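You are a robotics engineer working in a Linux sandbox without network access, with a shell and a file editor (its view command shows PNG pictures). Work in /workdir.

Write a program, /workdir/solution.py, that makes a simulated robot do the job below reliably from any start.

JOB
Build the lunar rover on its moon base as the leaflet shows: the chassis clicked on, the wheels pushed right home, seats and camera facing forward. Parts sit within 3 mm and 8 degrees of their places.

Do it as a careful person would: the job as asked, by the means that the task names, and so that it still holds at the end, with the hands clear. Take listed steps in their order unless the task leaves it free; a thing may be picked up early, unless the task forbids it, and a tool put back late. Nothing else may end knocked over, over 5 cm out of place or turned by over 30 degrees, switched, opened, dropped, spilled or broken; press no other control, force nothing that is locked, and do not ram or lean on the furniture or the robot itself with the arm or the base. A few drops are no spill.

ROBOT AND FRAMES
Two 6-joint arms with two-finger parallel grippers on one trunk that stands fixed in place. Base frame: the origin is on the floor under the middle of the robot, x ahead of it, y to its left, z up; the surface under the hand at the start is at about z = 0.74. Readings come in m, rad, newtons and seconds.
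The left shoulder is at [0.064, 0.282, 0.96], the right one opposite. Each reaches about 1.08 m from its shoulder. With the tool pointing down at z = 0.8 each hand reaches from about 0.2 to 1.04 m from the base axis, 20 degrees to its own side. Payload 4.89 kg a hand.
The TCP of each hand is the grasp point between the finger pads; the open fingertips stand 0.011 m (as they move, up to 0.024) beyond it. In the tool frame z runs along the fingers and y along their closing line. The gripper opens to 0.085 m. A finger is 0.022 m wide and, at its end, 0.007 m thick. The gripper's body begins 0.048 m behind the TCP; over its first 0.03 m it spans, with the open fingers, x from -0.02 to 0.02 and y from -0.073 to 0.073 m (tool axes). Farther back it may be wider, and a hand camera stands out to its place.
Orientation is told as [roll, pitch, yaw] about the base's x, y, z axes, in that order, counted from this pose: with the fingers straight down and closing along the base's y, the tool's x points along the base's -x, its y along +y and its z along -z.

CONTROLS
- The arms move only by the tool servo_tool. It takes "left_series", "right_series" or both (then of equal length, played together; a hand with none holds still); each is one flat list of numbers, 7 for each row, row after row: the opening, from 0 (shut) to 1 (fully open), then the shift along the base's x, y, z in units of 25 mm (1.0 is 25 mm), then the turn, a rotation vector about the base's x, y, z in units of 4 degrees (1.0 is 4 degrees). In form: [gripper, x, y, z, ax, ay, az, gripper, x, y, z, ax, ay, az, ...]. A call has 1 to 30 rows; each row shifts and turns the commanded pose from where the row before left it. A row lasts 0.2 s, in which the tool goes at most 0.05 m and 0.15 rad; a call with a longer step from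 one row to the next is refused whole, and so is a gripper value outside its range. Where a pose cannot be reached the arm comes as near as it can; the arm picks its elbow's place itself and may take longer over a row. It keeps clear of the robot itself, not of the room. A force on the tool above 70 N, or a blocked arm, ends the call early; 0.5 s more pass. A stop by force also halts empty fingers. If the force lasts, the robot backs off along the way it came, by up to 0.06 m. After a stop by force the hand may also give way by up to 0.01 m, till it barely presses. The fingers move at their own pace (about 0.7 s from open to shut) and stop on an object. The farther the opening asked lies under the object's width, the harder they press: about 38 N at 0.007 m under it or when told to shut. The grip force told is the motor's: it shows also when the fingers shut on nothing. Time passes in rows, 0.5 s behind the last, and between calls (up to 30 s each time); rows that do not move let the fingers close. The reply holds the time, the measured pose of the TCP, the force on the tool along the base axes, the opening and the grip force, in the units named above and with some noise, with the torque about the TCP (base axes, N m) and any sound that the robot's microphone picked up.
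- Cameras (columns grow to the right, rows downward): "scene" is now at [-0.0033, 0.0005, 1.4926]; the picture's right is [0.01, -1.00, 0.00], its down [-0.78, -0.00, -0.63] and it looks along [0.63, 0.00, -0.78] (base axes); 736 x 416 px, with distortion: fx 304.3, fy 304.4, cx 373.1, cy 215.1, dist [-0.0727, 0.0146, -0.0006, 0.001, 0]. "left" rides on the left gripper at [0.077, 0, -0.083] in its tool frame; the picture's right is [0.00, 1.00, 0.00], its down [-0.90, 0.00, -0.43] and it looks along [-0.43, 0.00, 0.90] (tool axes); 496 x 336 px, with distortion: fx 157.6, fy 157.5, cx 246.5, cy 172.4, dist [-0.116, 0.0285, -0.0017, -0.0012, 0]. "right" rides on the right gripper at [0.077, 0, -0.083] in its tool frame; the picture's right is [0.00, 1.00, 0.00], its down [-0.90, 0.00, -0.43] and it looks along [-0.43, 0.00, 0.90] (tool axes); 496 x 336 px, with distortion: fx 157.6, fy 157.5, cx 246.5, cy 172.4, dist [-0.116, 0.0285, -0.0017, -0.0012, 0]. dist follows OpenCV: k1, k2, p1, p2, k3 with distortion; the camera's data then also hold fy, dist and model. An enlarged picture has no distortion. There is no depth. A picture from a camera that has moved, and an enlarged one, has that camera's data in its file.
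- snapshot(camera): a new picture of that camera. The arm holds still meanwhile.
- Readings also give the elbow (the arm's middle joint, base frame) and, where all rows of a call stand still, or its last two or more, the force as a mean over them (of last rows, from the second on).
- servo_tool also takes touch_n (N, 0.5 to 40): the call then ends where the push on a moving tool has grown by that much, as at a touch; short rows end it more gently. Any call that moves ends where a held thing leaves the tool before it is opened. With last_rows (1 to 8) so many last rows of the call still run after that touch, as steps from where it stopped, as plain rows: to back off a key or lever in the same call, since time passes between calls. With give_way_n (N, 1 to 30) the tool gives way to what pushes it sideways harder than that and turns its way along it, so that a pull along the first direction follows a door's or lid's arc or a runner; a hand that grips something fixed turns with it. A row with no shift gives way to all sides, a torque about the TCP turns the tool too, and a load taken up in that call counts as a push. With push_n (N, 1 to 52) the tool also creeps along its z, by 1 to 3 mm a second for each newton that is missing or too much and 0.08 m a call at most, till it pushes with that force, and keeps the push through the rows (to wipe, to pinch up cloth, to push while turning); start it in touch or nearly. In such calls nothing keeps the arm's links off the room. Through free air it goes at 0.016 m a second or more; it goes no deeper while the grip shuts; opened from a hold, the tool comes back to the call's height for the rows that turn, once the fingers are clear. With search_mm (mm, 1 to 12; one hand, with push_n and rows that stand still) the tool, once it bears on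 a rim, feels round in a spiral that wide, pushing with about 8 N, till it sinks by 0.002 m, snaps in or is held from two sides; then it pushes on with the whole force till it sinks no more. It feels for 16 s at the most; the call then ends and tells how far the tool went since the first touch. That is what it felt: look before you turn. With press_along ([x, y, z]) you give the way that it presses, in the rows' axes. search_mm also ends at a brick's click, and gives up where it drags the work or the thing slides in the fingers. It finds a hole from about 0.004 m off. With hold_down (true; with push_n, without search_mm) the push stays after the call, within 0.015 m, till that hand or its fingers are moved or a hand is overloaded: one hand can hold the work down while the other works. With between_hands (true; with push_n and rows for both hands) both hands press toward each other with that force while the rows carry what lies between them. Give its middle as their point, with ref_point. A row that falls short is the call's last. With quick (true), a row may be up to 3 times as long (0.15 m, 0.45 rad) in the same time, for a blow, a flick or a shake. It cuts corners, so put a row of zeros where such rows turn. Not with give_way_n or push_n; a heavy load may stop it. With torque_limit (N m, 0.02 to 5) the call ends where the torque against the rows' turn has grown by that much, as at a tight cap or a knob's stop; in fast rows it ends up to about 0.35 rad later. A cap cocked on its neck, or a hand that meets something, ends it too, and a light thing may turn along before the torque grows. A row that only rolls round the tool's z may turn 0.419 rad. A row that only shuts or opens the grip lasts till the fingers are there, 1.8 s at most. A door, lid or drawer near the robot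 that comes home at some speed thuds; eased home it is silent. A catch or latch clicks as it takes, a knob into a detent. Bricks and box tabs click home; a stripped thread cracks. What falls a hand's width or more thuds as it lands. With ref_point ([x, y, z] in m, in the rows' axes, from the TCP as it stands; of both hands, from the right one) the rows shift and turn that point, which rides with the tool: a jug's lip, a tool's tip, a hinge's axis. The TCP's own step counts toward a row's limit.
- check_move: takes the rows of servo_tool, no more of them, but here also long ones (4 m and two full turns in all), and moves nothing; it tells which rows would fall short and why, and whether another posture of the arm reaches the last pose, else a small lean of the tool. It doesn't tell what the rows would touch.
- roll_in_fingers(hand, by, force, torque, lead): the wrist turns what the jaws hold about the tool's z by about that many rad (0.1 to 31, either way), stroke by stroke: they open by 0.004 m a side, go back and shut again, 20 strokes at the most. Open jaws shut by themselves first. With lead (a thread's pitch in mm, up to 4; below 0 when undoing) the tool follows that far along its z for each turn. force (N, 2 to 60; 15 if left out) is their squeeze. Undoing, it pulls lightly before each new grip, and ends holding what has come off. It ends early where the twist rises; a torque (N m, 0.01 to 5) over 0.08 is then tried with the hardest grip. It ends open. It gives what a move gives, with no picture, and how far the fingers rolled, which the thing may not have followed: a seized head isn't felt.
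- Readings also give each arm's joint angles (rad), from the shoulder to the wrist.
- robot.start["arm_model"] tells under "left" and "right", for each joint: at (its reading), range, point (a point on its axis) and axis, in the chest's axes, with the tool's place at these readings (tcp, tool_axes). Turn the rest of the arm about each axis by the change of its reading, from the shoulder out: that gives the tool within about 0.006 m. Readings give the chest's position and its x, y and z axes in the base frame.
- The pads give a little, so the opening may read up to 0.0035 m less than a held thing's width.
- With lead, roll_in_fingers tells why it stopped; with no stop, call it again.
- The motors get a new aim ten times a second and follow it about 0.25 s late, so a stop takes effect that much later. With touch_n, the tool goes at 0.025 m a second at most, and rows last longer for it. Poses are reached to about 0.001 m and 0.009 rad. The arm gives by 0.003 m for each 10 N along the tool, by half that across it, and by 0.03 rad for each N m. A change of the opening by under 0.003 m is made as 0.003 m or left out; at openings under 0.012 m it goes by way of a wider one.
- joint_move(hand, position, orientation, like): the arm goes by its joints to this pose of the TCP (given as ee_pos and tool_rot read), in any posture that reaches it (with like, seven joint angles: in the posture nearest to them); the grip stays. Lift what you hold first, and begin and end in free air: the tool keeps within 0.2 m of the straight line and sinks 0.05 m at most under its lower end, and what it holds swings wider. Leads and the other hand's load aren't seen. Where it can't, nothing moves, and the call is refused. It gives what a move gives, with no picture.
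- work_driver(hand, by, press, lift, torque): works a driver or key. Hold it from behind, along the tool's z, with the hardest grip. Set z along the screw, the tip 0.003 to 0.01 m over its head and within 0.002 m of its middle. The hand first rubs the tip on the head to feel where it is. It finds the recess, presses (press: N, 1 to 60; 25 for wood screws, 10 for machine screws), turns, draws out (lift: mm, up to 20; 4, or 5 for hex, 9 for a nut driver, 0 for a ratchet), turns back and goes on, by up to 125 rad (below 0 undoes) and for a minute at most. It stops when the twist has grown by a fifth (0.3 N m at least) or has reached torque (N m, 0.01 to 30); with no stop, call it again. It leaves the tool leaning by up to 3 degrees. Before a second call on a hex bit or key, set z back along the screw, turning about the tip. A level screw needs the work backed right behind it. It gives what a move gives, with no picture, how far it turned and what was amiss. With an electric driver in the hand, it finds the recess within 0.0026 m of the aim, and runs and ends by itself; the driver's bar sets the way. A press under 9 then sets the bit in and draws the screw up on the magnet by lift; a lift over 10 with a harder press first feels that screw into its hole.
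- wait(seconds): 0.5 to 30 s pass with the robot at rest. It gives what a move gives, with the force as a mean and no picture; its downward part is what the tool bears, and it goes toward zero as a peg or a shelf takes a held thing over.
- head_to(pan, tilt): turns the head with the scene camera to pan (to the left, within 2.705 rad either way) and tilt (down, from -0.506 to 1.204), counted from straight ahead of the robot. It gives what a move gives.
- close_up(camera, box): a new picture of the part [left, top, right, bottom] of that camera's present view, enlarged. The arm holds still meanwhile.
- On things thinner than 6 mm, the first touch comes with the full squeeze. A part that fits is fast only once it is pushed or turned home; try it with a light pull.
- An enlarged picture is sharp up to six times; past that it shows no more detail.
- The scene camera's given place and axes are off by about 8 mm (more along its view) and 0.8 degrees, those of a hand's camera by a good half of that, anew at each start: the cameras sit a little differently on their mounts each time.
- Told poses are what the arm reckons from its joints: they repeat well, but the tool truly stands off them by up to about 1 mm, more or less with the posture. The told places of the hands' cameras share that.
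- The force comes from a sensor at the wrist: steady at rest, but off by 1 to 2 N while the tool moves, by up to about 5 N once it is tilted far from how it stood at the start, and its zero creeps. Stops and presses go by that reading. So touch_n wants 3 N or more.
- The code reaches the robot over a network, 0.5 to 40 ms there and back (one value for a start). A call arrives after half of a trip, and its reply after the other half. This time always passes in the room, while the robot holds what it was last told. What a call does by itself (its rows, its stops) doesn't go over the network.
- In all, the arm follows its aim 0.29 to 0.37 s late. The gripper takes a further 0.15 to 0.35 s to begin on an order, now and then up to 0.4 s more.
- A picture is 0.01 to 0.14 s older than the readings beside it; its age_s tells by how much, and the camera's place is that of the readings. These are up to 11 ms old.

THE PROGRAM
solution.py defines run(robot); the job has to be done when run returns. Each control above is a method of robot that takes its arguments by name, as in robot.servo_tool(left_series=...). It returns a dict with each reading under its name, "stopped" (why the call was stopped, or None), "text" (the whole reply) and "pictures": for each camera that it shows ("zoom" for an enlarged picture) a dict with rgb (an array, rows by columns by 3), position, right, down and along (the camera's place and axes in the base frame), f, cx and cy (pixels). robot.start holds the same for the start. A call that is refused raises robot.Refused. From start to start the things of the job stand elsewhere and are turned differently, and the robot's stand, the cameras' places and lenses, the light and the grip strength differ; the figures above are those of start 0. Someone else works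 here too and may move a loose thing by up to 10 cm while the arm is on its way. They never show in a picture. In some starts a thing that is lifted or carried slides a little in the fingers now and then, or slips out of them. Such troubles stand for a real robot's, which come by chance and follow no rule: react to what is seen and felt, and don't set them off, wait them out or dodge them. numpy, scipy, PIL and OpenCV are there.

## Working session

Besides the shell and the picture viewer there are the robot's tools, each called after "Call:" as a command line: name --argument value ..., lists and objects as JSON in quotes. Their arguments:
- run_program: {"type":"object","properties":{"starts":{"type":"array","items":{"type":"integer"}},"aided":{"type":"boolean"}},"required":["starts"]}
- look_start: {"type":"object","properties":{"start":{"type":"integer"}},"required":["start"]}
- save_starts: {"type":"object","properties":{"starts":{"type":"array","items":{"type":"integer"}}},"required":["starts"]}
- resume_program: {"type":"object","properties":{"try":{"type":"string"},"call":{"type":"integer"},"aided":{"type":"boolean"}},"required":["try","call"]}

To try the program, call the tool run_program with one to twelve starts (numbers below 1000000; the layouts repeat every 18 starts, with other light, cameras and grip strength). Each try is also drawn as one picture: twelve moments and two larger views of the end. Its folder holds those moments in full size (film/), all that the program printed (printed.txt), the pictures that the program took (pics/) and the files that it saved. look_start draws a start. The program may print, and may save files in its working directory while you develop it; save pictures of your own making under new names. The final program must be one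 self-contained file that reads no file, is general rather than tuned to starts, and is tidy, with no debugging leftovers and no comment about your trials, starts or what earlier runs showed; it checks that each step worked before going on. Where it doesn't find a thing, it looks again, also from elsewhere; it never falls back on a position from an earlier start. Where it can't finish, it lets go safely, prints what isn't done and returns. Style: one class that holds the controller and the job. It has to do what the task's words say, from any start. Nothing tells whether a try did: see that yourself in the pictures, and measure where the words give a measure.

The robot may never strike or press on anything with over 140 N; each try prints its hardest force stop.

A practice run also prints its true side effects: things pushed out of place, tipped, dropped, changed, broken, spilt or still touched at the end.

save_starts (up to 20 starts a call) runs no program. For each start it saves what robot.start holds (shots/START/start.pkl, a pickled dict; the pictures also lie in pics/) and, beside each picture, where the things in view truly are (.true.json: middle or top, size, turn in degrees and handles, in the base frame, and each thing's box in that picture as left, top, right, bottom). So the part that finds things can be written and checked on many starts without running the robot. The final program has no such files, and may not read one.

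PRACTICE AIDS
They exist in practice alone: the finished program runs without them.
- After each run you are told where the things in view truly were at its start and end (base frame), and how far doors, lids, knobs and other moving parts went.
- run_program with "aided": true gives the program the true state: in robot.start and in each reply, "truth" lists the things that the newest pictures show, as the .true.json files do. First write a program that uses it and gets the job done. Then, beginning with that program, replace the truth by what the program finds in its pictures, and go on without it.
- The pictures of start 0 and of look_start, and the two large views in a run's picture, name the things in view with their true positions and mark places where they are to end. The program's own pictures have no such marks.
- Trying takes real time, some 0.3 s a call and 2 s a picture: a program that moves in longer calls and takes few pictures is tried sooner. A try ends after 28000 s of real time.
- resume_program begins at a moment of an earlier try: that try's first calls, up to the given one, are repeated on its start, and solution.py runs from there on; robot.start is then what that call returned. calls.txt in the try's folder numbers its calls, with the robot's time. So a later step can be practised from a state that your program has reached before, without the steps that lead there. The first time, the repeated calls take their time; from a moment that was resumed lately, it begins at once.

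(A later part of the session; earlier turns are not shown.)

```bash
cd /workdir; ls; ls runs | tail -8; wc -l dev/*.py solution.py
```

```text
dev
pics
runs
shots
solution.py
start0
008_start0
009_start0
010_start0
011_start0
012_start0
013_start3
013_start7
013_start8
   53 dev/ba.py
  305 dev/core.py
   52 dev/geo.py
   12 dev/mont.py
   14 dev/viz.py
   97 dev/xlib.py
  122 solution.py
  655 total
```

```bash
cd /workdir; cat dev/core.py
```

```text
import itertools
from types import SimpleNamespace as Record

import cv2
import numpy as np
from scipy.spatial.transform import Rotation

MM = 0.001
EX, EY, EZ = np.eye(3)


# ---------------------------------------------------------------- poses

def unit(v):
    return v / (np.linalg.norm(v, axis=-1, keepdims=True) + 1e-12)


def turn(vector):
    return Rotation.from_rotvec(vector).as_matrix()


def pose(rot=np.eye(3), at=(0, 0, 0)):
    rot, at = np.asarray(rot, float), np.asarray(at, float)
    out = np.zeros(np.broadcast_shapes(rot.shape[:-2], at.shape[:-1]) + (4, 4))
    out[..., :3, :3], out[..., :3, 3], out[..., 3, 3] = rot, at, 1
    return out


def shift(*at):
    return pose(at=at if len(at) == 3 else at[0])


def inv(p):
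    return np.linalg.inv(p)


def carry(p, points):
    """The points, given in the frame of the pose(s) p, in the outer frame."""
    return points @ np.swapaxes(p[..., :3, :3], -1, -2) + p[..., None, :3, 3]


def angle(a, b):
    return np.degrees(np.arccos(np.clip(np.sum(unit(a) * unit(b), -1), -1, 1)))


# ---------------------------------------------------------------- shapes (given in mm)

def box(x, y, z, paint, bevel=0.0):
    return Record(form="box", span=np.array([x, y, z], float) * MM, paint=paint, bevel=bevel * MM)


def drum(axis, centre, span, radius, paint):
    """A cylinder or cone along an axis; centre holds its other two coordinates."""
    foot = np.insert(np.array(centre, float), axis, 0) * MM
    return Record(form="drum", axis=axis, foot=foot, span=np.array(span, float) * MM,
                  radius=np.resize(np.array(radius, float), 2) * MM, paint=paint)


def steps(a, b, gap):
    """The middles of the equal pieces, about gap long, of the way from a to b."""
    count = max(1, round(np.linalg.norm(np.subtract(b, a)) / gap))
    return a + np.multiply.outer((np.arange(count) + 0.5) / count, np.subtract(b, a))


def ring(solid, count):
    """Radial and tangent directions round a drum."""
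    u, v = np.roll(np.eye(3), -solid.axis - 1, 0)[:2]
    t = (np.arange(count)[:, None] + 0.5) * 2 * np.pi / count
    return u * np.cos(t) + v * np.sin(t), v * np.cos(t) - u * np.sin(t)


def planes(solid):
    """Outward normals and offsets of the planes that bound a solid."""
    if solid.form == "box":
        return np.r_[-np.eye(3), np.eye(3)], np.r_[-solid.span[:, 0], solid.span[:, 1]]
    along, radial = np.eye(3)[solid.axis], ring(solid, 12)[0]
    side = unit(radial - along * np.diff(solid.radius) / np.diff(solid.span))
    rim = solid.foot + along * solid.span[0] + radial * solid.radius[0]
    return np.r_[side, [-along, along]], np.r_[np.sum(side * rim, 1), -solid.span[0], solid.span[1]]


def solid_edges(solid, gap):
    """Rows of: point, tangent, the two faces' normals, rounding radius, side (for a drum's limbs)."""
    if solid.form == "box":
        inner = solid.span + [solid.bevel, -solid.bevel]
        for k, i, j in itertools.product(range(3), (0, 1), (0, 1)):
            a, b = (k + 1) % 3, (k + 2) % 3
            ends = np.zeros((2, 3))
            ends[:, k], ends[:, a], ends[:, b] = inner[k], inner[a, i], inner[b, j]
            for p in steps(*ends, gap):
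                yield *p, *np.eye(3)[k], *np.eye(3)[a] * (2 * i - 1), *np.eye(3)[b] * (2 * j - 1), solid.bevel, 0
        return
    along = np.eye(3)[solid.axis]
    slope = (np.diff(solid.radius) / np.diff(solid.span))[0]
    for i in (0, 1):
        for radial, tangent in zip(*ring(solid, max(8, round(2 * np.pi * solid.radius[i] / gap)))):
            p = solid.foot + along * solid.span[i] + radial * solid.radius[i]
            yield *p, *tangent, *along * (2 * i - 1), *unit(radial - along * slope), 0, 0
    if abs(slope) < 0.3:
        for h, side in itertools.product(steps(*solid.span, gap), (-1, 1)):
            yield *(solid.foot + along * h), *along, *np.zeros(6), np.interp(h, solid.span, solid.radius), side


def solid_skin(solid, gap):
    """Rows of: a point of the surface, its normal."""
    if solid.form == "box":
        for k, i in itertools.product(range(3), (0, 1)):
            grid = [solid.span[a, i:i + 1] if a == k else steps(*solid.span[a], gap) for a in range(3)]
            for p in itertools.product(*grid):
                yield *p, *np.eye(3)[k] * (2 * i - 1)
        return
    along = np.eye(3)[solid.axis]
    slope = (np.diff(solid.radius) / np.diff(solid.span))[0]
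    rings = [(h, np.interp(h, solid.span, solid.radius), None) for h in steps(*solid.span, gap / np.hypot(1, slope))]
    rings += [(solid.span[i], r, along * (2 * i - 1)) for i in (0, 1) for r in steps(0, solid.radius[i], gap)]
    for h, r, normal in rings:
        for radial in ring(solid, max(3, round(2 * np.pi * r / gap)))[0]:
            yield *(solid.foot + along * h + radial * r), *(unit(radial - along * slope) if normal is None else normal)


def inside(hulls, points, margin=0.0):
    return np.any([(points @ n.T < d + margin).all(-1) for n, d in hulls], 0)


def shape(solids, lines=(), gap=2.0, **facts):
    """A thing's model: its solids, and samples of its edges and its surface.

    lines are printed borders: (start, end, the face's normal).
    """
    gap *= MM
    hulls = [planes(s) for s in solids]
    edges, owner, skin, paint = [], [], [], []
    for k, solid in enumerate(solids):
        others = [h for h in hulls if h is not hulls[k]] or [(np.zeros((1, 3)), np.full(1, -1.0))]
        rows = np.array(list(solid_edges(solid, gap)))
        corner = rows[:, :3] + (rows[:, 6:9] + rows[:, 9:12]) * rows[:, 12:13]
        first, second = rows[:, 6:9] * 0.3 * MM, rows[:, 9:12] * 0.3 * MM
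        a, b, both = (inside(others, corner + d) for d in (first - second, second - first, first + second))
        rows = rows[(rows[:, 13] != 0) | ~((a & b) | ((a | b) & ~both))]
        edges += list(rows)
        owner += [k] * len(rows)
        rows = np.array(list(solid_skin(solid, 2 * gap)))
        rows = rows[~inside(others, rows[:, :3] + rows[:, 3:] * 0.3 * MM)]
        skin += list(rows)
        paint += [solid.paint] * len(rows)
    for start, end, normal in lines:
        for p in steps(np.multiply(start, MM), np.multiply(end, MM), gap):
            edges.append((*p, *unit(np.subtract(end, start)), *normal, *normal, 0, 0))
            owner.append(-1)
    edges, skin = np.array(edges), np.array(skin)
    points = np.r_[skin[:, :3], edges[edges[:, 13] == 0, :3]]
    return Record(solids=solids, hulls=hulls, point=edges[:, :3], tangent=edges[:, 3:6], face_a=edges[:, 6:9],
                  face_b=edges[:, 9:12], rounding=edges[:, 12], limb=edges[:, 13], owner=np.array(owner),
                  skin=skin[:, :3], skin_normal=skin[:, 3:], skin_paint=np.array(paint), points=points,
                  middle=(points.min(0) + points.max(0)) / 2, **facts)


def shaded(hulls, points, eye, margin, owner=None):
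    """Which points have one of the solids, grown by margin, between them and the eye."""
    hidden = np.zeros(points.shape[:-1], bool)
    for k, (normal, offset) in enumerate(hulls):
        here = points @ normal.T - (offset + margin)
        there = eye @ normal.T - (offset + margin)
        t = here / (here - there + 1e-12)
        enter = np.where(here > 0, np.where(there > 0, 2, t), 0).max(-1)
        leave = np.where(there > 0, t, 1).min(-1)
        hidden |= (enter < leave) & (True if owner is None else owner != k)
    return hidden


def outline(model, eye):
    """The edge samples as seen from the eye(s) (model's frame): their places, and weights (0: unseen)."""
    eye = eye[..., None, :]
    sight = unit(eye - model.point)
    a, b = np.sum(model.face_a * sight, -1), np.sum(model.face_b * sight, -1)
    middle = unit(model.face_a + model.face_b)
    side = unit(np.cross(model.tangent, sight))
    side *= np.where(model.limb != 0, model.limb, np.sign(np.sum(side * middle, -1)))[..., None]
    contour = a * b <= 0
    points = model.point + model.rounding[:, None] * np.where(contour[..., None], side, middle)
    crease = 0.5 * np.clip((np.minimum(a, b) - 0.08) / 0.15, 0, 1)
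    weight = np.where(contour, 1.0, crease) * np.sqrt(1.001 - np.sum(model.tangent * sight, -1) ** 2)
    return points, weight * ~shaded(model.hulls, points, eye, -0.25 * MM, model.owner)


# ---------------------------------------------------------------- pictures

def as_view(picture, mount=np.eye(4)):
    """An undistorted picture with its camera's pose, as told and as corrected by the mount."""
    u, _, vt = np.linalg.svd(np.array([picture[k] for k in ("right", "down", "along")], float).T)
    told = pose(u @ vt, picture["position"])
    return Record(rgb=picture["rgb"], f=picture["f"], centre=np.array([picture["cx"], picture["cy"]]),
                  told=told, camera=told @ mount, levels={}, screens=[])


def project(view, points):
    q = (points - view.camera[:3, 3]) @ view.camera[:3, :3]
    return q[..., :2] / np.maximum(q[..., 2:], 0.01) * view.f + view.centre, q


def sample(image, uv):
    flat = uv.reshape(-1, 2).astype(np.float32)
    rows = np.resize(flat, (-(-len(flat) // 1024), 1024, 2))
    out = cv2.remap(image, rows, None, cv2.INTER_LINEAR).reshape((-1,) + image.shape[2:])
    return out[:len(flat)].reshape(uv.shape[:-1] + image.shape[2:])


def level(view, point, grain):
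    """The view at about this many metres to a pixel at the point, with its gradients' tensor."""
    native = project(view, point)[1][2] / view.f
    scale = 2 ** (max(0, round(2 * np.log2(max(grain / native, 0.1)))) / 2)
    if scale not in view.levels:
        image = view.rgb.astype(np.float32)
        if scale > 1:
            image = cv2.resize(image, None, fx=1 / scale, fy=1 / scale, interpolation=cv2.INTER_AREA)
        smooth = cv2.GaussianBlur(image, (0, 0), 0.9 if scale == 1 else 0.6)
        gx, gy = (cv2.Scharr(smooth, cv2.CV_32F, dx, 1 - dx) / 32 for dx in (1, 0))
        tensor = np.dstack([(gx * gx).mean(2), (gx * gy).mean(2), (gy * gy).mean(2), smooth.mean(2)])
        view.levels[scale] = Record(image=image, tensor=tensor, f=view.f / scale,
                                    centre=(view.centre + 0.5) / scale - 0.5)
    return Record(**vars(view.levels[scale]), camera=view.camera, screens=view.screens)


def edge_strength(tensor, normal):
    """The gradient across an edge with this normal, and how surely (0 to 1) such an edge is there."""
    nx, ny = normal[..., 0], normal[..., 1]
    across = np.maximum(tensor[..., 0] * nx * nx + 2 * tensor[..., 1] * nx * ny + tensor[..., 2] * ny * ny, 0)
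    aligned = across / (tensor[..., 0] + tensor[..., 2] + 1e-3)
    floor = (0.9 + 0.018 * tensor[..., 3]) ** 2
    return np.sqrt(across), across / (across + floor) * aligned ** 4


def match_edges(model, poses, view, reach):
    """For the model at each pose, looks for the picture's edges within reach pixels of its own.

    Gives for each sample: the miss (pixels), how sure it is, the sample's weight, its place, and
    the miss's gradient by that place.
    """
    eye = view.camera[:3, 3]
    points, weight = outline(model, carry(inv(poses), eye[None])[:, 0])
    points = carry(poses, points)
    for hulls, at in view.screens:
        back = inv(at)
        weight = weight * ~shaded(hulls, carry(back, points), carry(back, eye[None]), 1.2 * MM)
    uv, q = project(view, points)
    tangent = model.tangent @ np.swapaxes(poses[:, :3, :3], 1, 2) @ view.camera[:3, :3]
    along = unit(tangent[..., :2] * q[..., 2:] - q[..., :2] * tangent[..., 2:])
    normal = np.stack([-along[..., 1], along[..., 0]], -1)
    weight = weight * ((uv > 3) & (uv < np.array(view.tensor.shape[1::-1]) - 4)).all(-1)
    seen = weight > 0
    offsets = np.arange(-np.ceil(reach) - 1, np.ceil(reach) + 2)
    miss, sure = np.zeros(weight.shape), np.zeros(weight.shape)
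    if seen.any():
        n = normal[seen][:, None]
        slope, strength = edge_strength(sample(view.tensor, uv[seen][:, None] + offsets[:, None] * n), n)
        before, here, after = slope[:, :-2], slope[:, 1:-1], slope[:, 2:]
        peak = (here >= before) & (here > after)
        where = offsets[1:-1] + peak * 0.5 * (after - before) / np.maximum(2 * here - before - after, 1e-6)
        strength = strength[:, 1:-1] * peak
        liking = strength * np.sqrt(here / (here.max(1, keepdims=True) + 1e-6)) * np.exp(-(where / reach) ** 2)
        best = np.arange(len(here)), liking.argmax(1)
        miss[seen], sure[seen] = where[best], strength[best]
    inward = -np.sum(normal * q[..., :2], -1, keepdims=True) / q[..., 2:]
    gradient = np.concatenate([normal, inward], -1) * (view.f / q[..., 2:]) @ view.camera[:3, :3].T
    return Record(miss=miss, sure=sure, weight=weight, points=points, gradient=gradient, uv=uv)


def trust(found, reach):
    return found.weight * found.sure / (1 + (found.miss / (0.35 * reach)) ** 2) ** 2


def fit(model, poses, views, grains, free=np.ones(6), rounds=3):
    """Draws each pose onto the edges in the views, from coarse to fine grain (m to a pixel).

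    free weighs how freely it may shift along and turn about x, y and z.
    """
    poses = np.array(poses, float).reshape(-1, 4, 4)
    size = np.linalg.norm(model.points - model.middle, axis=1).mean()
    damping = np.diag(np.r_[1, 1, 1, [size ** 2] * 3] / np.maximum(free, 1e-9))
    for grain in grains:
        levels = [level(v, carry(poses, model.middle[None]).mean((0, 1)), grain) for v in views]
        for reach in np.geomspace(5, 2.5, rounds):
            pivot = carry(poses, model.middle[None])
            found = [match_edges(model, poses, v, reach) for v in levels]
            f = Record(**{k: np.concatenate([getattr(m, k) for m in found], 1) for k in vars(found[0])})
            rows = np.concatenate([f.gradient, np.cross(f.points - pivot, f.gradient)], -1)
            stiffness = 0.05 * np.mean(f.gradient ** 2) * damping
            step, miss = np.zeros((len(poses), 6, 1)), f.miss
            for spread in (2.0, 1.0, 1.0):
                weighted = np.swapaxes(rows * trust(f, reach * spread)[..., None], 1, 2)
                step = np.linalg.solve(weighted @ rows + stiffness, weighted @ miss[..., None])
                f.miss = miss - (rows @ step)[..., 0]
            poses = shift(pivot[:, 0] + step[:, :3, 0]) @ pose(turn(step[:, 3:, 0])) @ shift(-pivot[:, 0]) @ poses
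    return poses


def support(model, poses, views, grain):
    """For each pose, the share of its visible edges that the views show in their place."""
    poses = np.reshape(poses, (-1, 4, 4))
    hits = total = 0
    for view in views:
        f = match_edges(model, poses, level(view, carry(poses, model.middle[None]).mean((0, 1)), grain), 2.0)
        hits = hits + np.sum(f.weight * np.minimum(1, 1.3 * f.sure) * np.exp(-(f.miss / 1.3) ** 2), 1)
        total = total + f.weight.sum(1)
    return hits / (total + 1)
```

```bash
cd /workdir; cat solution.py; cat dev/viz.py dev/mont.py
```

```text
import numpy as np, pickle, time, cv2
from scipy.spatial.transform import Rotation as Rot
R0=np.diag([-1.,1.,-1.])
def rz(a): return Rot.from_rotvec([0,0,a]).as_matrix()
def rv(v): return Rot.from_rotvec(v).as_matrix()
def down(yaw_deg,pitch=0,roll=0): return Rot.from_euler('xyz',[roll,pitch,yaw_deg],degrees=True).as_matrix()@R0
class X:
    def __init__(s,robot):
        s.r=robot; s.last=robot.start; s.grip={h:min(1,robot.start[h+'_width']/0.085) for h in('left','right')}; s.shots=[]
        s.truth=robot.start.get('truth')
    def pose(s,h):
        return np.array(s.last[h+'_ee_pos']), Rot.from_euler('xyz',s.last[h+'_tool_rot']).as_matrix()@R0
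    def servo(s,h,rows,**kw):
        t0=time.time()
        r=s.r.servo_tool(**{h+'_series':[float(x) for x in np.ravel(rows)]},**kw)
        s.last=r; s.dt=time.time()-t0
        if r.get('truth'): s.truth=r['truth']
        if r['stopped']: print('STOP',r['stopped'][:80])
        return r
    def move(s,h,p=None,R=None,g=None,step=0.04,astep=0.13,d=None,**kw):
        p0,Rc=s.pose(h)
        if g is not None: s.grip[h]=g
        if d is not None: p=p0+np.array(d)
        dp=np.zeros(3) if p is None else np.array(p)-p0
        w=np.zeros(3) if R is None else Rot.from_matrix(R@Rc.T).as_rotvec()
        n=int(max(1,np.ceil(np.linalg.norm(dp)/step),np.ceil(np.linalg.norm(w)/astep)))
        row=[s.grip[h],*(dp/n/0.025),*(np.degrees(w)/n/4)]
        while n>0:
            r=s.servo(h,[row]*min(n,30),**kw); n-=30
            if r['stopped']: break
        return r
    def show(s,h,tag=''):
        r=s.last
        print(tag,'t',r['t'],'p',r[h+'_ee_pos'],'rot',r[h+'_tool_rot'],'F',r[h+'_ft_force'],'T',r[h+'_ft_torque'],'w',r[h+'_width'],r[h+'_finger_force'], [l for l in r['text'].split('\n') if not l.startswith(('t:','left','right','chest','head'))])
    def campose(s,h):
        p,R=s.pose(h)
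        C=np.array([[0,1,0],[-0.903,0,-0.43],[-0.43,0,0.903]]).T
        return p+R@np.array([0.077,0,-0.083]),R@C
    def zoom(s,h,P,k=6,tag=''):
        c,C=s.campose(h); q=C.T@(np.array(P)-c); x,y=q[:2]/q[2]; r2=x*x+y*y; d=1-0.116*r2+0.0285*r2*r2
        u,v=246.5+157.6*x*d,172.4+157.5*y*d
        w,hh=248/k,168/k
        u=np.clip(u,w,496-w); v=np.clip(v,hh,336-hh)
        return s.cu(h,[u-w,v-hh,u+w,v+hh],tag)
    def cu(s,h,box,tag=''):
        t0=time.time()
        r=s.r.close_up(camera=h,box=[int(round(b)) for b in box]); s.dt=time.time()-t0
        p=r['pictures']['zoom']; s.shots.append(dict(p,cam=h,tag=tag,state={k:v for k,v in s.last.items() if k not in('pictures','text')},truth=r.get('truth')))
        if r.get('truth'): s.truth=r['truth']
        return r
    def snap(s,h,tag=''):
        r=s.r.snapshot(camera=h); p=r['pictures'][h]
        s.shots.append(dict(p,cam=h,tag=tag,state={k:v for k,v in s.last.items() if k not in('pictures','text')},truth=r.get('truth')))
        if r.get('truth'): s.truth=r['truth']
        return r
    def view(s,h,P,az,el,dist,off=12):
        """camera looks at P along azimuth az, el degrees under the horizon"""
        R=down(az,-(90-el-25.5+off))
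        dirn=np.array([np.cos(np.radians(az))*np.cos(np.radians(el)),np.sin(np.radians(az))*np.cos(np.radians(el)),-np.sin(np.radians(el))])
        c=np.array(P)-dirn*dist
        return s.move(h,c-R@np.array([0.077,0,-0.083]),R)
    def T(s,name,k=0): return [t for t in s.truth if name in t['name']][k]
    def save(s): pickle.dump(s.shots,open('shots.pkl','wb'))
def ext(w): return 0.011+np.sqrt(0.0567**2-(w/2-0.0055)**2)-0.043
def fine(x,h,p,R,n=3,verbose=False):
    x.move(h,p,R)
    for i in range(n):
        q,Q=x.pose(h); e=np.array(p)-q; a=Rot.from_matrix(R@Q.T).as_rotvec()
        if verbose: print('  err',np.round(e*1e3,2),np.round(a*1e3,1))
        if np.abs(e).max()<0.00025 and np.abs(a).max()<0.003: break
        x.move(h,p,R)
P0=dict(seat=([.5584,.3847,.748],126.3),seat2=([.497,.35,.748],-95),console=([.5702,.3195,.748],-88),camera=([.5622,.2168,.748],-77.9),chest=([.6356,.4118,.7454],-170.5),battery=([.4883,-.0015,.748],-49),roof=([.7668,-.3066,.748],-27.9),mast=([.4531,-.3136,.748],0),dish=([.5791,-.4178,.74],0),wheel=([.4971,-.1982,.7717],-90),chassis=([.6723,.2706,.748],-86.6),base=([.6511,-.0175,.748],-94.3))
def wrap(a): return (a+90)%180-90
def pick(x,h,p,yaw,w,tip,verbose=False):
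    R=down(yaw); q=np.array(p)+[0,0,tip+ext(w)]
    x.move(h,q+[0,0,.09],R,g=min(1,(w+.018)/.085)); fine(x,h,q,R,verbose=verbose)
    x.move(h,g=0); x.show(h,'grip'); return q,R
def grab(x,h,p,yaw,w,tip,under=.003):
    R=down(yaw); q=np.array(p)+[0,0,tip+ext(w)]
    x.move(h,q+[0,0,.09],R,g=min(1,(w+.014)/.085)); x.move(h,q,R)
    x.move(h,g=(w-under)/.085); x.show(h,'grip'); q2,R2=x.pose(h)
    d=np.array(p)-q2; d-=R2[:,1]*(d@R2[:,1])
    return R2.T@d
def near(x,h,p,R,tol=.0003):
    for i in range(8):
        x.move(h,p,R); e=np.array(p)-x.pose(h)[0]
        if np.abs(e).max()<tol*1.5 and i: break
        if i: x.move(h,d=[0.002,0.002,.004])
    print('near',i,np.round(e*1e3,1))
def probe(x,h,d,n,fmax,goal):
    d=np.array(d); F0=np.array(x.last[h+'_ft_force'])
    for i in range(n):
        r=x.servo(h,[[x.grip[h],*(d*.0011/.025),0,0,0]]); F=np.array(r[h+'_ft_force'])-F0
        print('  ',np.round((x.pose(h)[0]-goal)*1e3,1),np.round(F,1),[l for l in r['text'].split('\n') if 'heard' in l])
        if -F@d>fmax or r['stopped']: break
B=np.array([.6511,-.0175,.748]); BY=-94.3
def onbase(v): return B+rz(np.radians(BY))@np.array(v)*1e-3
def run(robot):
    x=X(robot)
    T0=x.truth
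    for h,sg in(('left',1),('right',-1)): x.move(h,[.5,sg*.47,1.13],down(0))
    r=robot.head_to(pan=0,tilt=0.92)
    p=x.snap('scene','full')['pictures']['scene']; T0=x.truth
    k=p['f']/300
    for v in(-62,-2,58):
        for u in(-165,-55,55,165):
            x.cu('scene',[p['cx']+(u-66)*k,p['cy']+(v-37)*k,p['cx']+(u+66)*k,p['cy']+(v+37)*k],'tile')
    def C(n,k=0): return np.array([t for t in T0 if n in t['name']][k]['centre'])
    for h,sg in(('left',1),('right',-1)):
        for az,el,d in [(-70,80,.3),(0,55,.27),(70,80,.3),(0,88,.22)]:
            x.view(h,C('base'),az,el,d); x.move(h)
            x.zoom(h,C('base'),1.5*d/.25,'base')
        x.zoom(h,C('base'),5,'posts')
        for i,t in enumerate(T0):
            n=t['name'].split()[-1]; c=np.array(t['centre'])
            if n in('base','leaflet','board','t-shirt') or (c[1]>0)!=(h=='left'): continue
            for az,el in[(-45,58),(45,58)]:
                x.view(h,c,az,el,.22); x.move(h); x.zoom(h,c,3.6 if n!='chassis' else 1.8,f'{n}:{i}')
            x.move(h,c+[0,0,.085],down(0)); x.move(h); x.zoom(h,c,3 if n!='chassis' else 1.5,f'{n}:{i}')
            x.move(h,d=[0,0,.06])
        x.move(h,[.5,sg*.47,1.13],down(0))
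    x.save()
import numpy as np,cv2
from mont import mont
def draw(C,view,items,scale=1,crop=None):
    im=cv2.resize(np.ascontiguousarray(view.rgb),None,fx=scale,fy=scale,interpolation=cv2.INTER_CUBIC)
    for model,T in items:
        f=C.match_edges(model,T[None],C.level(view,T[:3,3],0),2.5)
        for uv,w,s,m in zip(f.uv[0],f.weight[0],f.sure[0],f.miss[0]):
            if w>0:
                p=((uv+0.5)*scale-0.5)*16
                cv2.circle(im,(int(p[0]),int(p[1])),14,(0,255,0) if s>0.4 and abs(m)<1.5 else (255,0,255),-1,cv2.LINE_AA,4)
    if crop:
        c=C.project(view,C.carry(T,model.middle[None])[0])[0]*scale
        im=cv2.getRectSubPix(im,(crop,crop),(float(c[0]),float(c[1])))
    return im
import sys,pickle,numpy as np
from PIL import Image
def mont(ims,cols,out,scale=1):
    W=max(i.shape[1] for i in ims);H=max(i.shape[0] for i in ims)
    rows=(len(ims)+cols-1)//cols
    M=Image.new('RGB',(W*cols,H*rows))
    for k,i in enumerate(ims): M.paste(Image.fromarray(i),((k%cols)*W,(k//cols)*H))
    if scale!=1: M=M.resize((int(M.width*scale),int(M.height*scale)),Image.LANCZOS)
    M.save(out)
if __name__=='__main__':
    sh=pickle.load(open(sys.argv[1],'rb'))
    idx=eval(sys.argv[2]); mont([sh[i]['rgb'] for i in idx],int(sys.argv[3]),sys.argv[4],float(sys.argv[5]) if len(sys.argv)>5 else 1)
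```

```bash
cd /workdir; python3 -c "
import pickle
sh=pickle.load(open('runs/013_start3/shots.pkl','rb'))
for i,s in enumerate(sh): print(i,s['cam'],s['tag'],s['rgb'].shape,round(s['f'],1),round(s['cx'],1),round(s['cy'],1),len(s['truth'] or []))
for t in sh[0]['truth']: print(t)
"; python3 dev/mont.py runs/013_start3/shots.pkl "range(1,13)" 4 /tmp/m.png 0.65; cat runs/013_start3/printed.txt | head; du -sh runs/013_start3; df -h /workdir | tail -1
```

```text
0 scene full (416, 736, 3) 381.3 373.1 215.1 15
1 scene tile (416, 736, 3) 1539.4 1249.9 540.4 15
2 scene tile (416, 736, 3) 1637.5 675.8 552.6 15
3 scene tile (416, 736, 3) 1641.8 61.3 553.3 15
4 scene tile (416, 736, 3) 1553.2 -516.9 542.2 15
5 scene tile (416, 736, 3) 1554.0 1254.4 216.2 15
6 scene tile (416, 736, 3) 1648.8 675.7 217.1 15
7 scene tile (416, 736, 3) 1653.2 60.9 216.9 15
8 scene tile (416, 736, 3) 1566.6 -520.9 216.1 15
9 scene tile (416, 736, 3) 1538.6 1249.7 -103.8 15
10 scene tile (416, 736, 3) 1637.5 675.8 -114.7 15
11 scene tile (416, 736, 3) 1641.8 61.3 -115.2 15
12 scene tile (416, 736, 3) 1552.4 -516.7 -105.3 15
13 left base (331, 496, 3) 248.2 246.6 224.2 16
14 left base (331, 496, 3) 221.7 246.5 217.9 16
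15 left base (331, 496, 3) 247.9 245.7 225.9 16
16 left base (331, 496, 3) 182.3 247.1 205.1 16
17 left posts (331, 496, 3) 754.7 249.8 327.6 16
18 left seat:5 (331, 496, 3) 528.1 243.7 283.5 16
19 left seat:5 (331, 496, 3) 534.2 245.4 286.7 16
20 left seat:5 (331, 496, 3) 442.4 245.8 171.9 16
21 left seat:6 (331, 496, 3) 534.7 249.1 282.9 16
22 left seat:6 (331, 496, 3) 528.7 249.1 283.4 16
23 left seat:6 (331, 496, 3) 442.4 244.2 171.9 16
24 left console:7 (331, 496, 3) 534.7 249.1 282.9 16
25 left console:7 (331, 496, 3) 534.2 245.4 283.0 16
26 left console:7 (331, 496, 3) 443.2 247.3 171.9 16
27 left chest:8 (331, 496, 3) 534.7 249.1 282.9 16
28 left chest:8 (331, 496, 3) 528.7 247.2 283.4 16
29 left chest:8 (331, 496, 3) 443.2 247.3 171.9 16
30 left camera:9 (331, 496, 3) 534.7 249.1 282.9 16
31 left camera:9 (331, 496, 3) 528.7 249.1 283.4 16
32 left camera:9 (331, 496, 3) 443.2 247.3 171.9 16
33 left chassis:14 (331, 496, 3) 248.2 247.5 224.2 16
34 left chassis:14 (331, 496, 3) 247.9 245.7 224.1 16
35 left chassis:14 (331, 496, 3) 204.4 245.8 168.9 16
36 right base (331, 496, 3) 247.9 245.7 224.1 16
37 right base (331, 496, 3) 221.6 245.8 216.3 16
38 right base (331, 496, 3) 248.2 247.5 224.2 16
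39 right base (331, 496, 3) 182.1 247.1 206.5 16
40 right posts (331, 496, 3) 753.5 247.4 332.5 16
41 right wheel:1 (331, 496, 3) 534.7 249.1 286.7 16
42 right wheel:1 (331, 496, 3) 534.7 247.2 282.9 16
43 right wheel:1 (331, 496, 3) 443.2 248.9 171.9 16
44 right wheel:2 (331, 496, 3) 534.7 249.1 282.9 16
45 right wheel:2 (331, 496, 3) 534.7 247.2 286.7 16
46 right wheel:2 (331, 496, 3) 443.2 247.3 171.9 16
47 right wheel:3 (331, 496, 3) 534.7 249.1 286.7 16
48 right wheel:3 (331, 496, 3) 534.7 245.4 279.5 16
49 right wheel:3 (331, 496, 3) 443.2 248.9 171.9 16
50 right wheel:4 (331, 496, 3) 535.3 251.0 283.2 16
51 right wheel:4 (331, 496, 3) 534.2 245.4 283.0 16
52 right wheel:4 (331, 496, 3) 443.2 248.9 171.9 16
53 right block:10 (331, 496, 3) 534.7 249.1 282.9 16
54 right block:10 (331, 496, 3) 534.2 245.4 283.0 16
55 right block:10 (331, 496, 3) 443.2 248.9 171.9 16
56 right roof:11 (331, 496, 3) 534.7 247.2 282.9 16
57 right roof:11 (331, 496, 3) 534.2 245.4 283.0 16
58 right roof:11 (331, 496, 3) 443.2 247.3 171.9 16
59 right mast:12 (331, 496, 3) 534.2 245.4 283.0 16
60 right mast:12 (331, 496, 3) 528.7 247.2 283.4 16
61 right mast:12 (331, 496, 3) 442.4 244.2 171.9 16
62 right dish:13 (331, 496, 3) 528.7 249.1 283.4 16
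63 right dish:13 (331, 496, 3) 534.2 245.4 283.0 16
64 right dish:13 (331, 496, 3) 442.8 245.6 168.9 16
{'name': 'moon base', 'centre': [0.669, 0.058, 0.772], 'size': [0.25, 0.17, 0.048], 'yaw': -101.0, 'tilt': 0, 'foot_top_z': [0.748, 0.796]}
{'name': 'rover wheel', 'centre': [0.495, -0.154, 0.772], 'size': [0.048, 0.048, 0.018], 'yaw': -90.0, 'tilt': 90, 'foot_top_z': [0.747, 0.797]}
{'name': 'rover wheel', 'centre': [0.555, -0.153, 0.772], 'size': [0.048, 0.048, 0.018], 'yaw': -90.0, 'tilt': 90, 'foot_top_z': [0.747, 0.797]}
{'name': 'rover wheel', 'centre': [0.496, -0.254, 0.772], 'size': [0.048, 0.048, 0.018], 'yaw': -90.0, 'tilt': 90, 'foot_top_z': [0.747, 0.797]}
{'name': 'rover wheel', 'centre': [0.556, -0.253, 0.772], 'size': [0.048, 0.048, 0.018], 'yaw': -90.0, 'tilt': 90, 'foot_top_z': [0.747, 0.797]}
{'name': 'rover seat', 'centre': [0.63, 0.482, 0.752], 'size': [0.024, 0.025, 0.039], 'yaw': -176.0, 'tilt': 90, 'foot_top_z': [0.74, 0.765]}
{'name': 'rover seat', 'centre': [0.463, 0.482, 0.752], 'size': [0.024, 0.025, 0.039], 'yaw': -55.0, 'tilt': 90, 'foot_top_z': [0.74, 0.764]}
{'name': 'control console', 'centre': [0.576, 0.456, 0.76], 'size': [0.022, 0.03, 0.03], 'yaw': -144.0, 'tilt': 20, 'foot_top_z': [0.74, 0.781]}
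{'name': 'sample chest', 'centre': [0.532, 0.328, 0.758], 'size': [0.026, 0.036, 0.02], 'yaw': -132.0, 'tilt': 0, 'foot_top_z': [0.748, 0.768]}
{'name': 'rover camera', 'centre': [0.546, 0.242, 0.767], 'size': [0.033, 0.02, 0.038], 'yaw': -84.0, 'tilt': 0, 'foot_top_z': [0.748, 0.786]}
{'name': 'battery block', 'centre': [0.492, -0.056, 0.763], 'size': [0.032, 0.038, 0.03], 'yaw': -107.0, 'tilt': 0, 'foot_top_z': [0.748, 0.778]}
{'name': 'solar roof', 'centre': [0.568, -0.326, 0.755], 'size': [0.04, 0.056, 0.014], 'yaw': -106.0, 'tilt': 0, 'foot_top_z': [0.748, 0.762]}
{'name': 'aerial mast', 'centre': [0.728, -0.227, 0.784], 'size': [0.02, 0.02, 0.072], 'yaw': -90.0, 'tilt': 0, 'foot_top_z': [0.748, 0.82]}
{'name': 'aerial dish', 'centre': [0.675, -0.353, 0.763], 'size': [0.048, 0.048, 0.031], 'yaw': -169.0, 'tilt': 0, 'foot_top_z': [0.748, 0.779]}
{'name': 'rover chassis', 'centre': [0.667, 0.316, 0.76], 'size': [0.2, 0.105, 0.024], 'yaw': -87.0, 'tilt': 0, 'foot_top_z': [0.748, 0.772]}
59M	runs/013_start3
/dev/vda        252G  1.8G   80G   3% /
```

View /tmp/m.png

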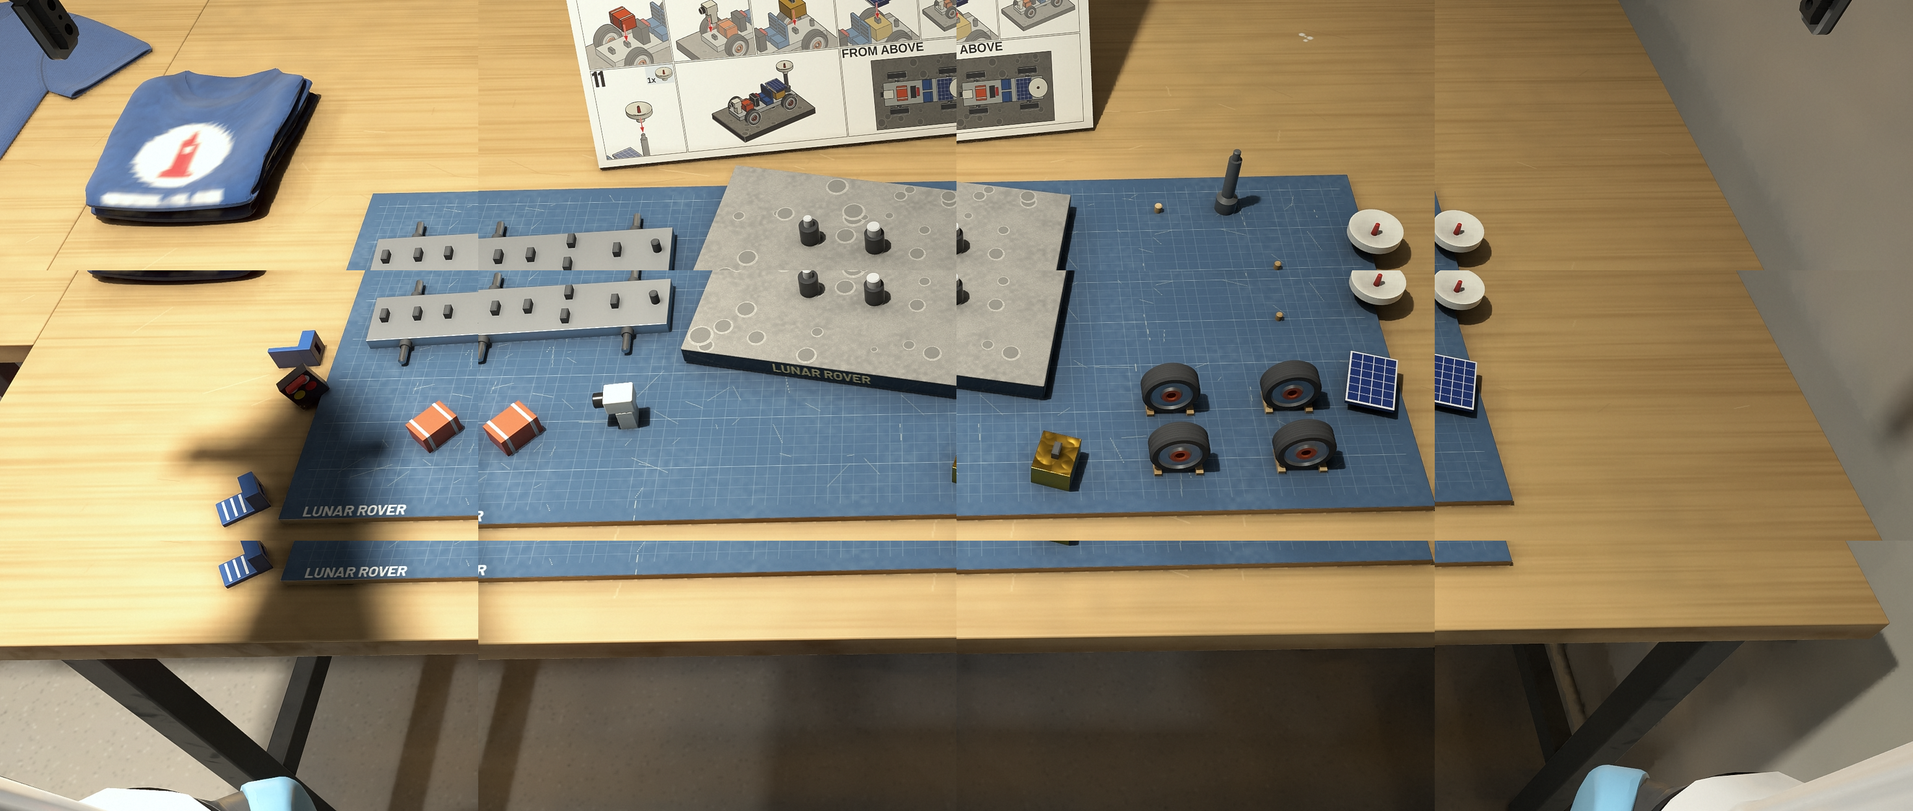

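```bash
cd /workdir; python3 dev/mont.py runs/013_start3/shots.pkl "list(range(13,36))+[41,43,53,55,56,58,59,61,62,64]" 6 /tmp/m.png 0.66
```

```text
(no output)
```

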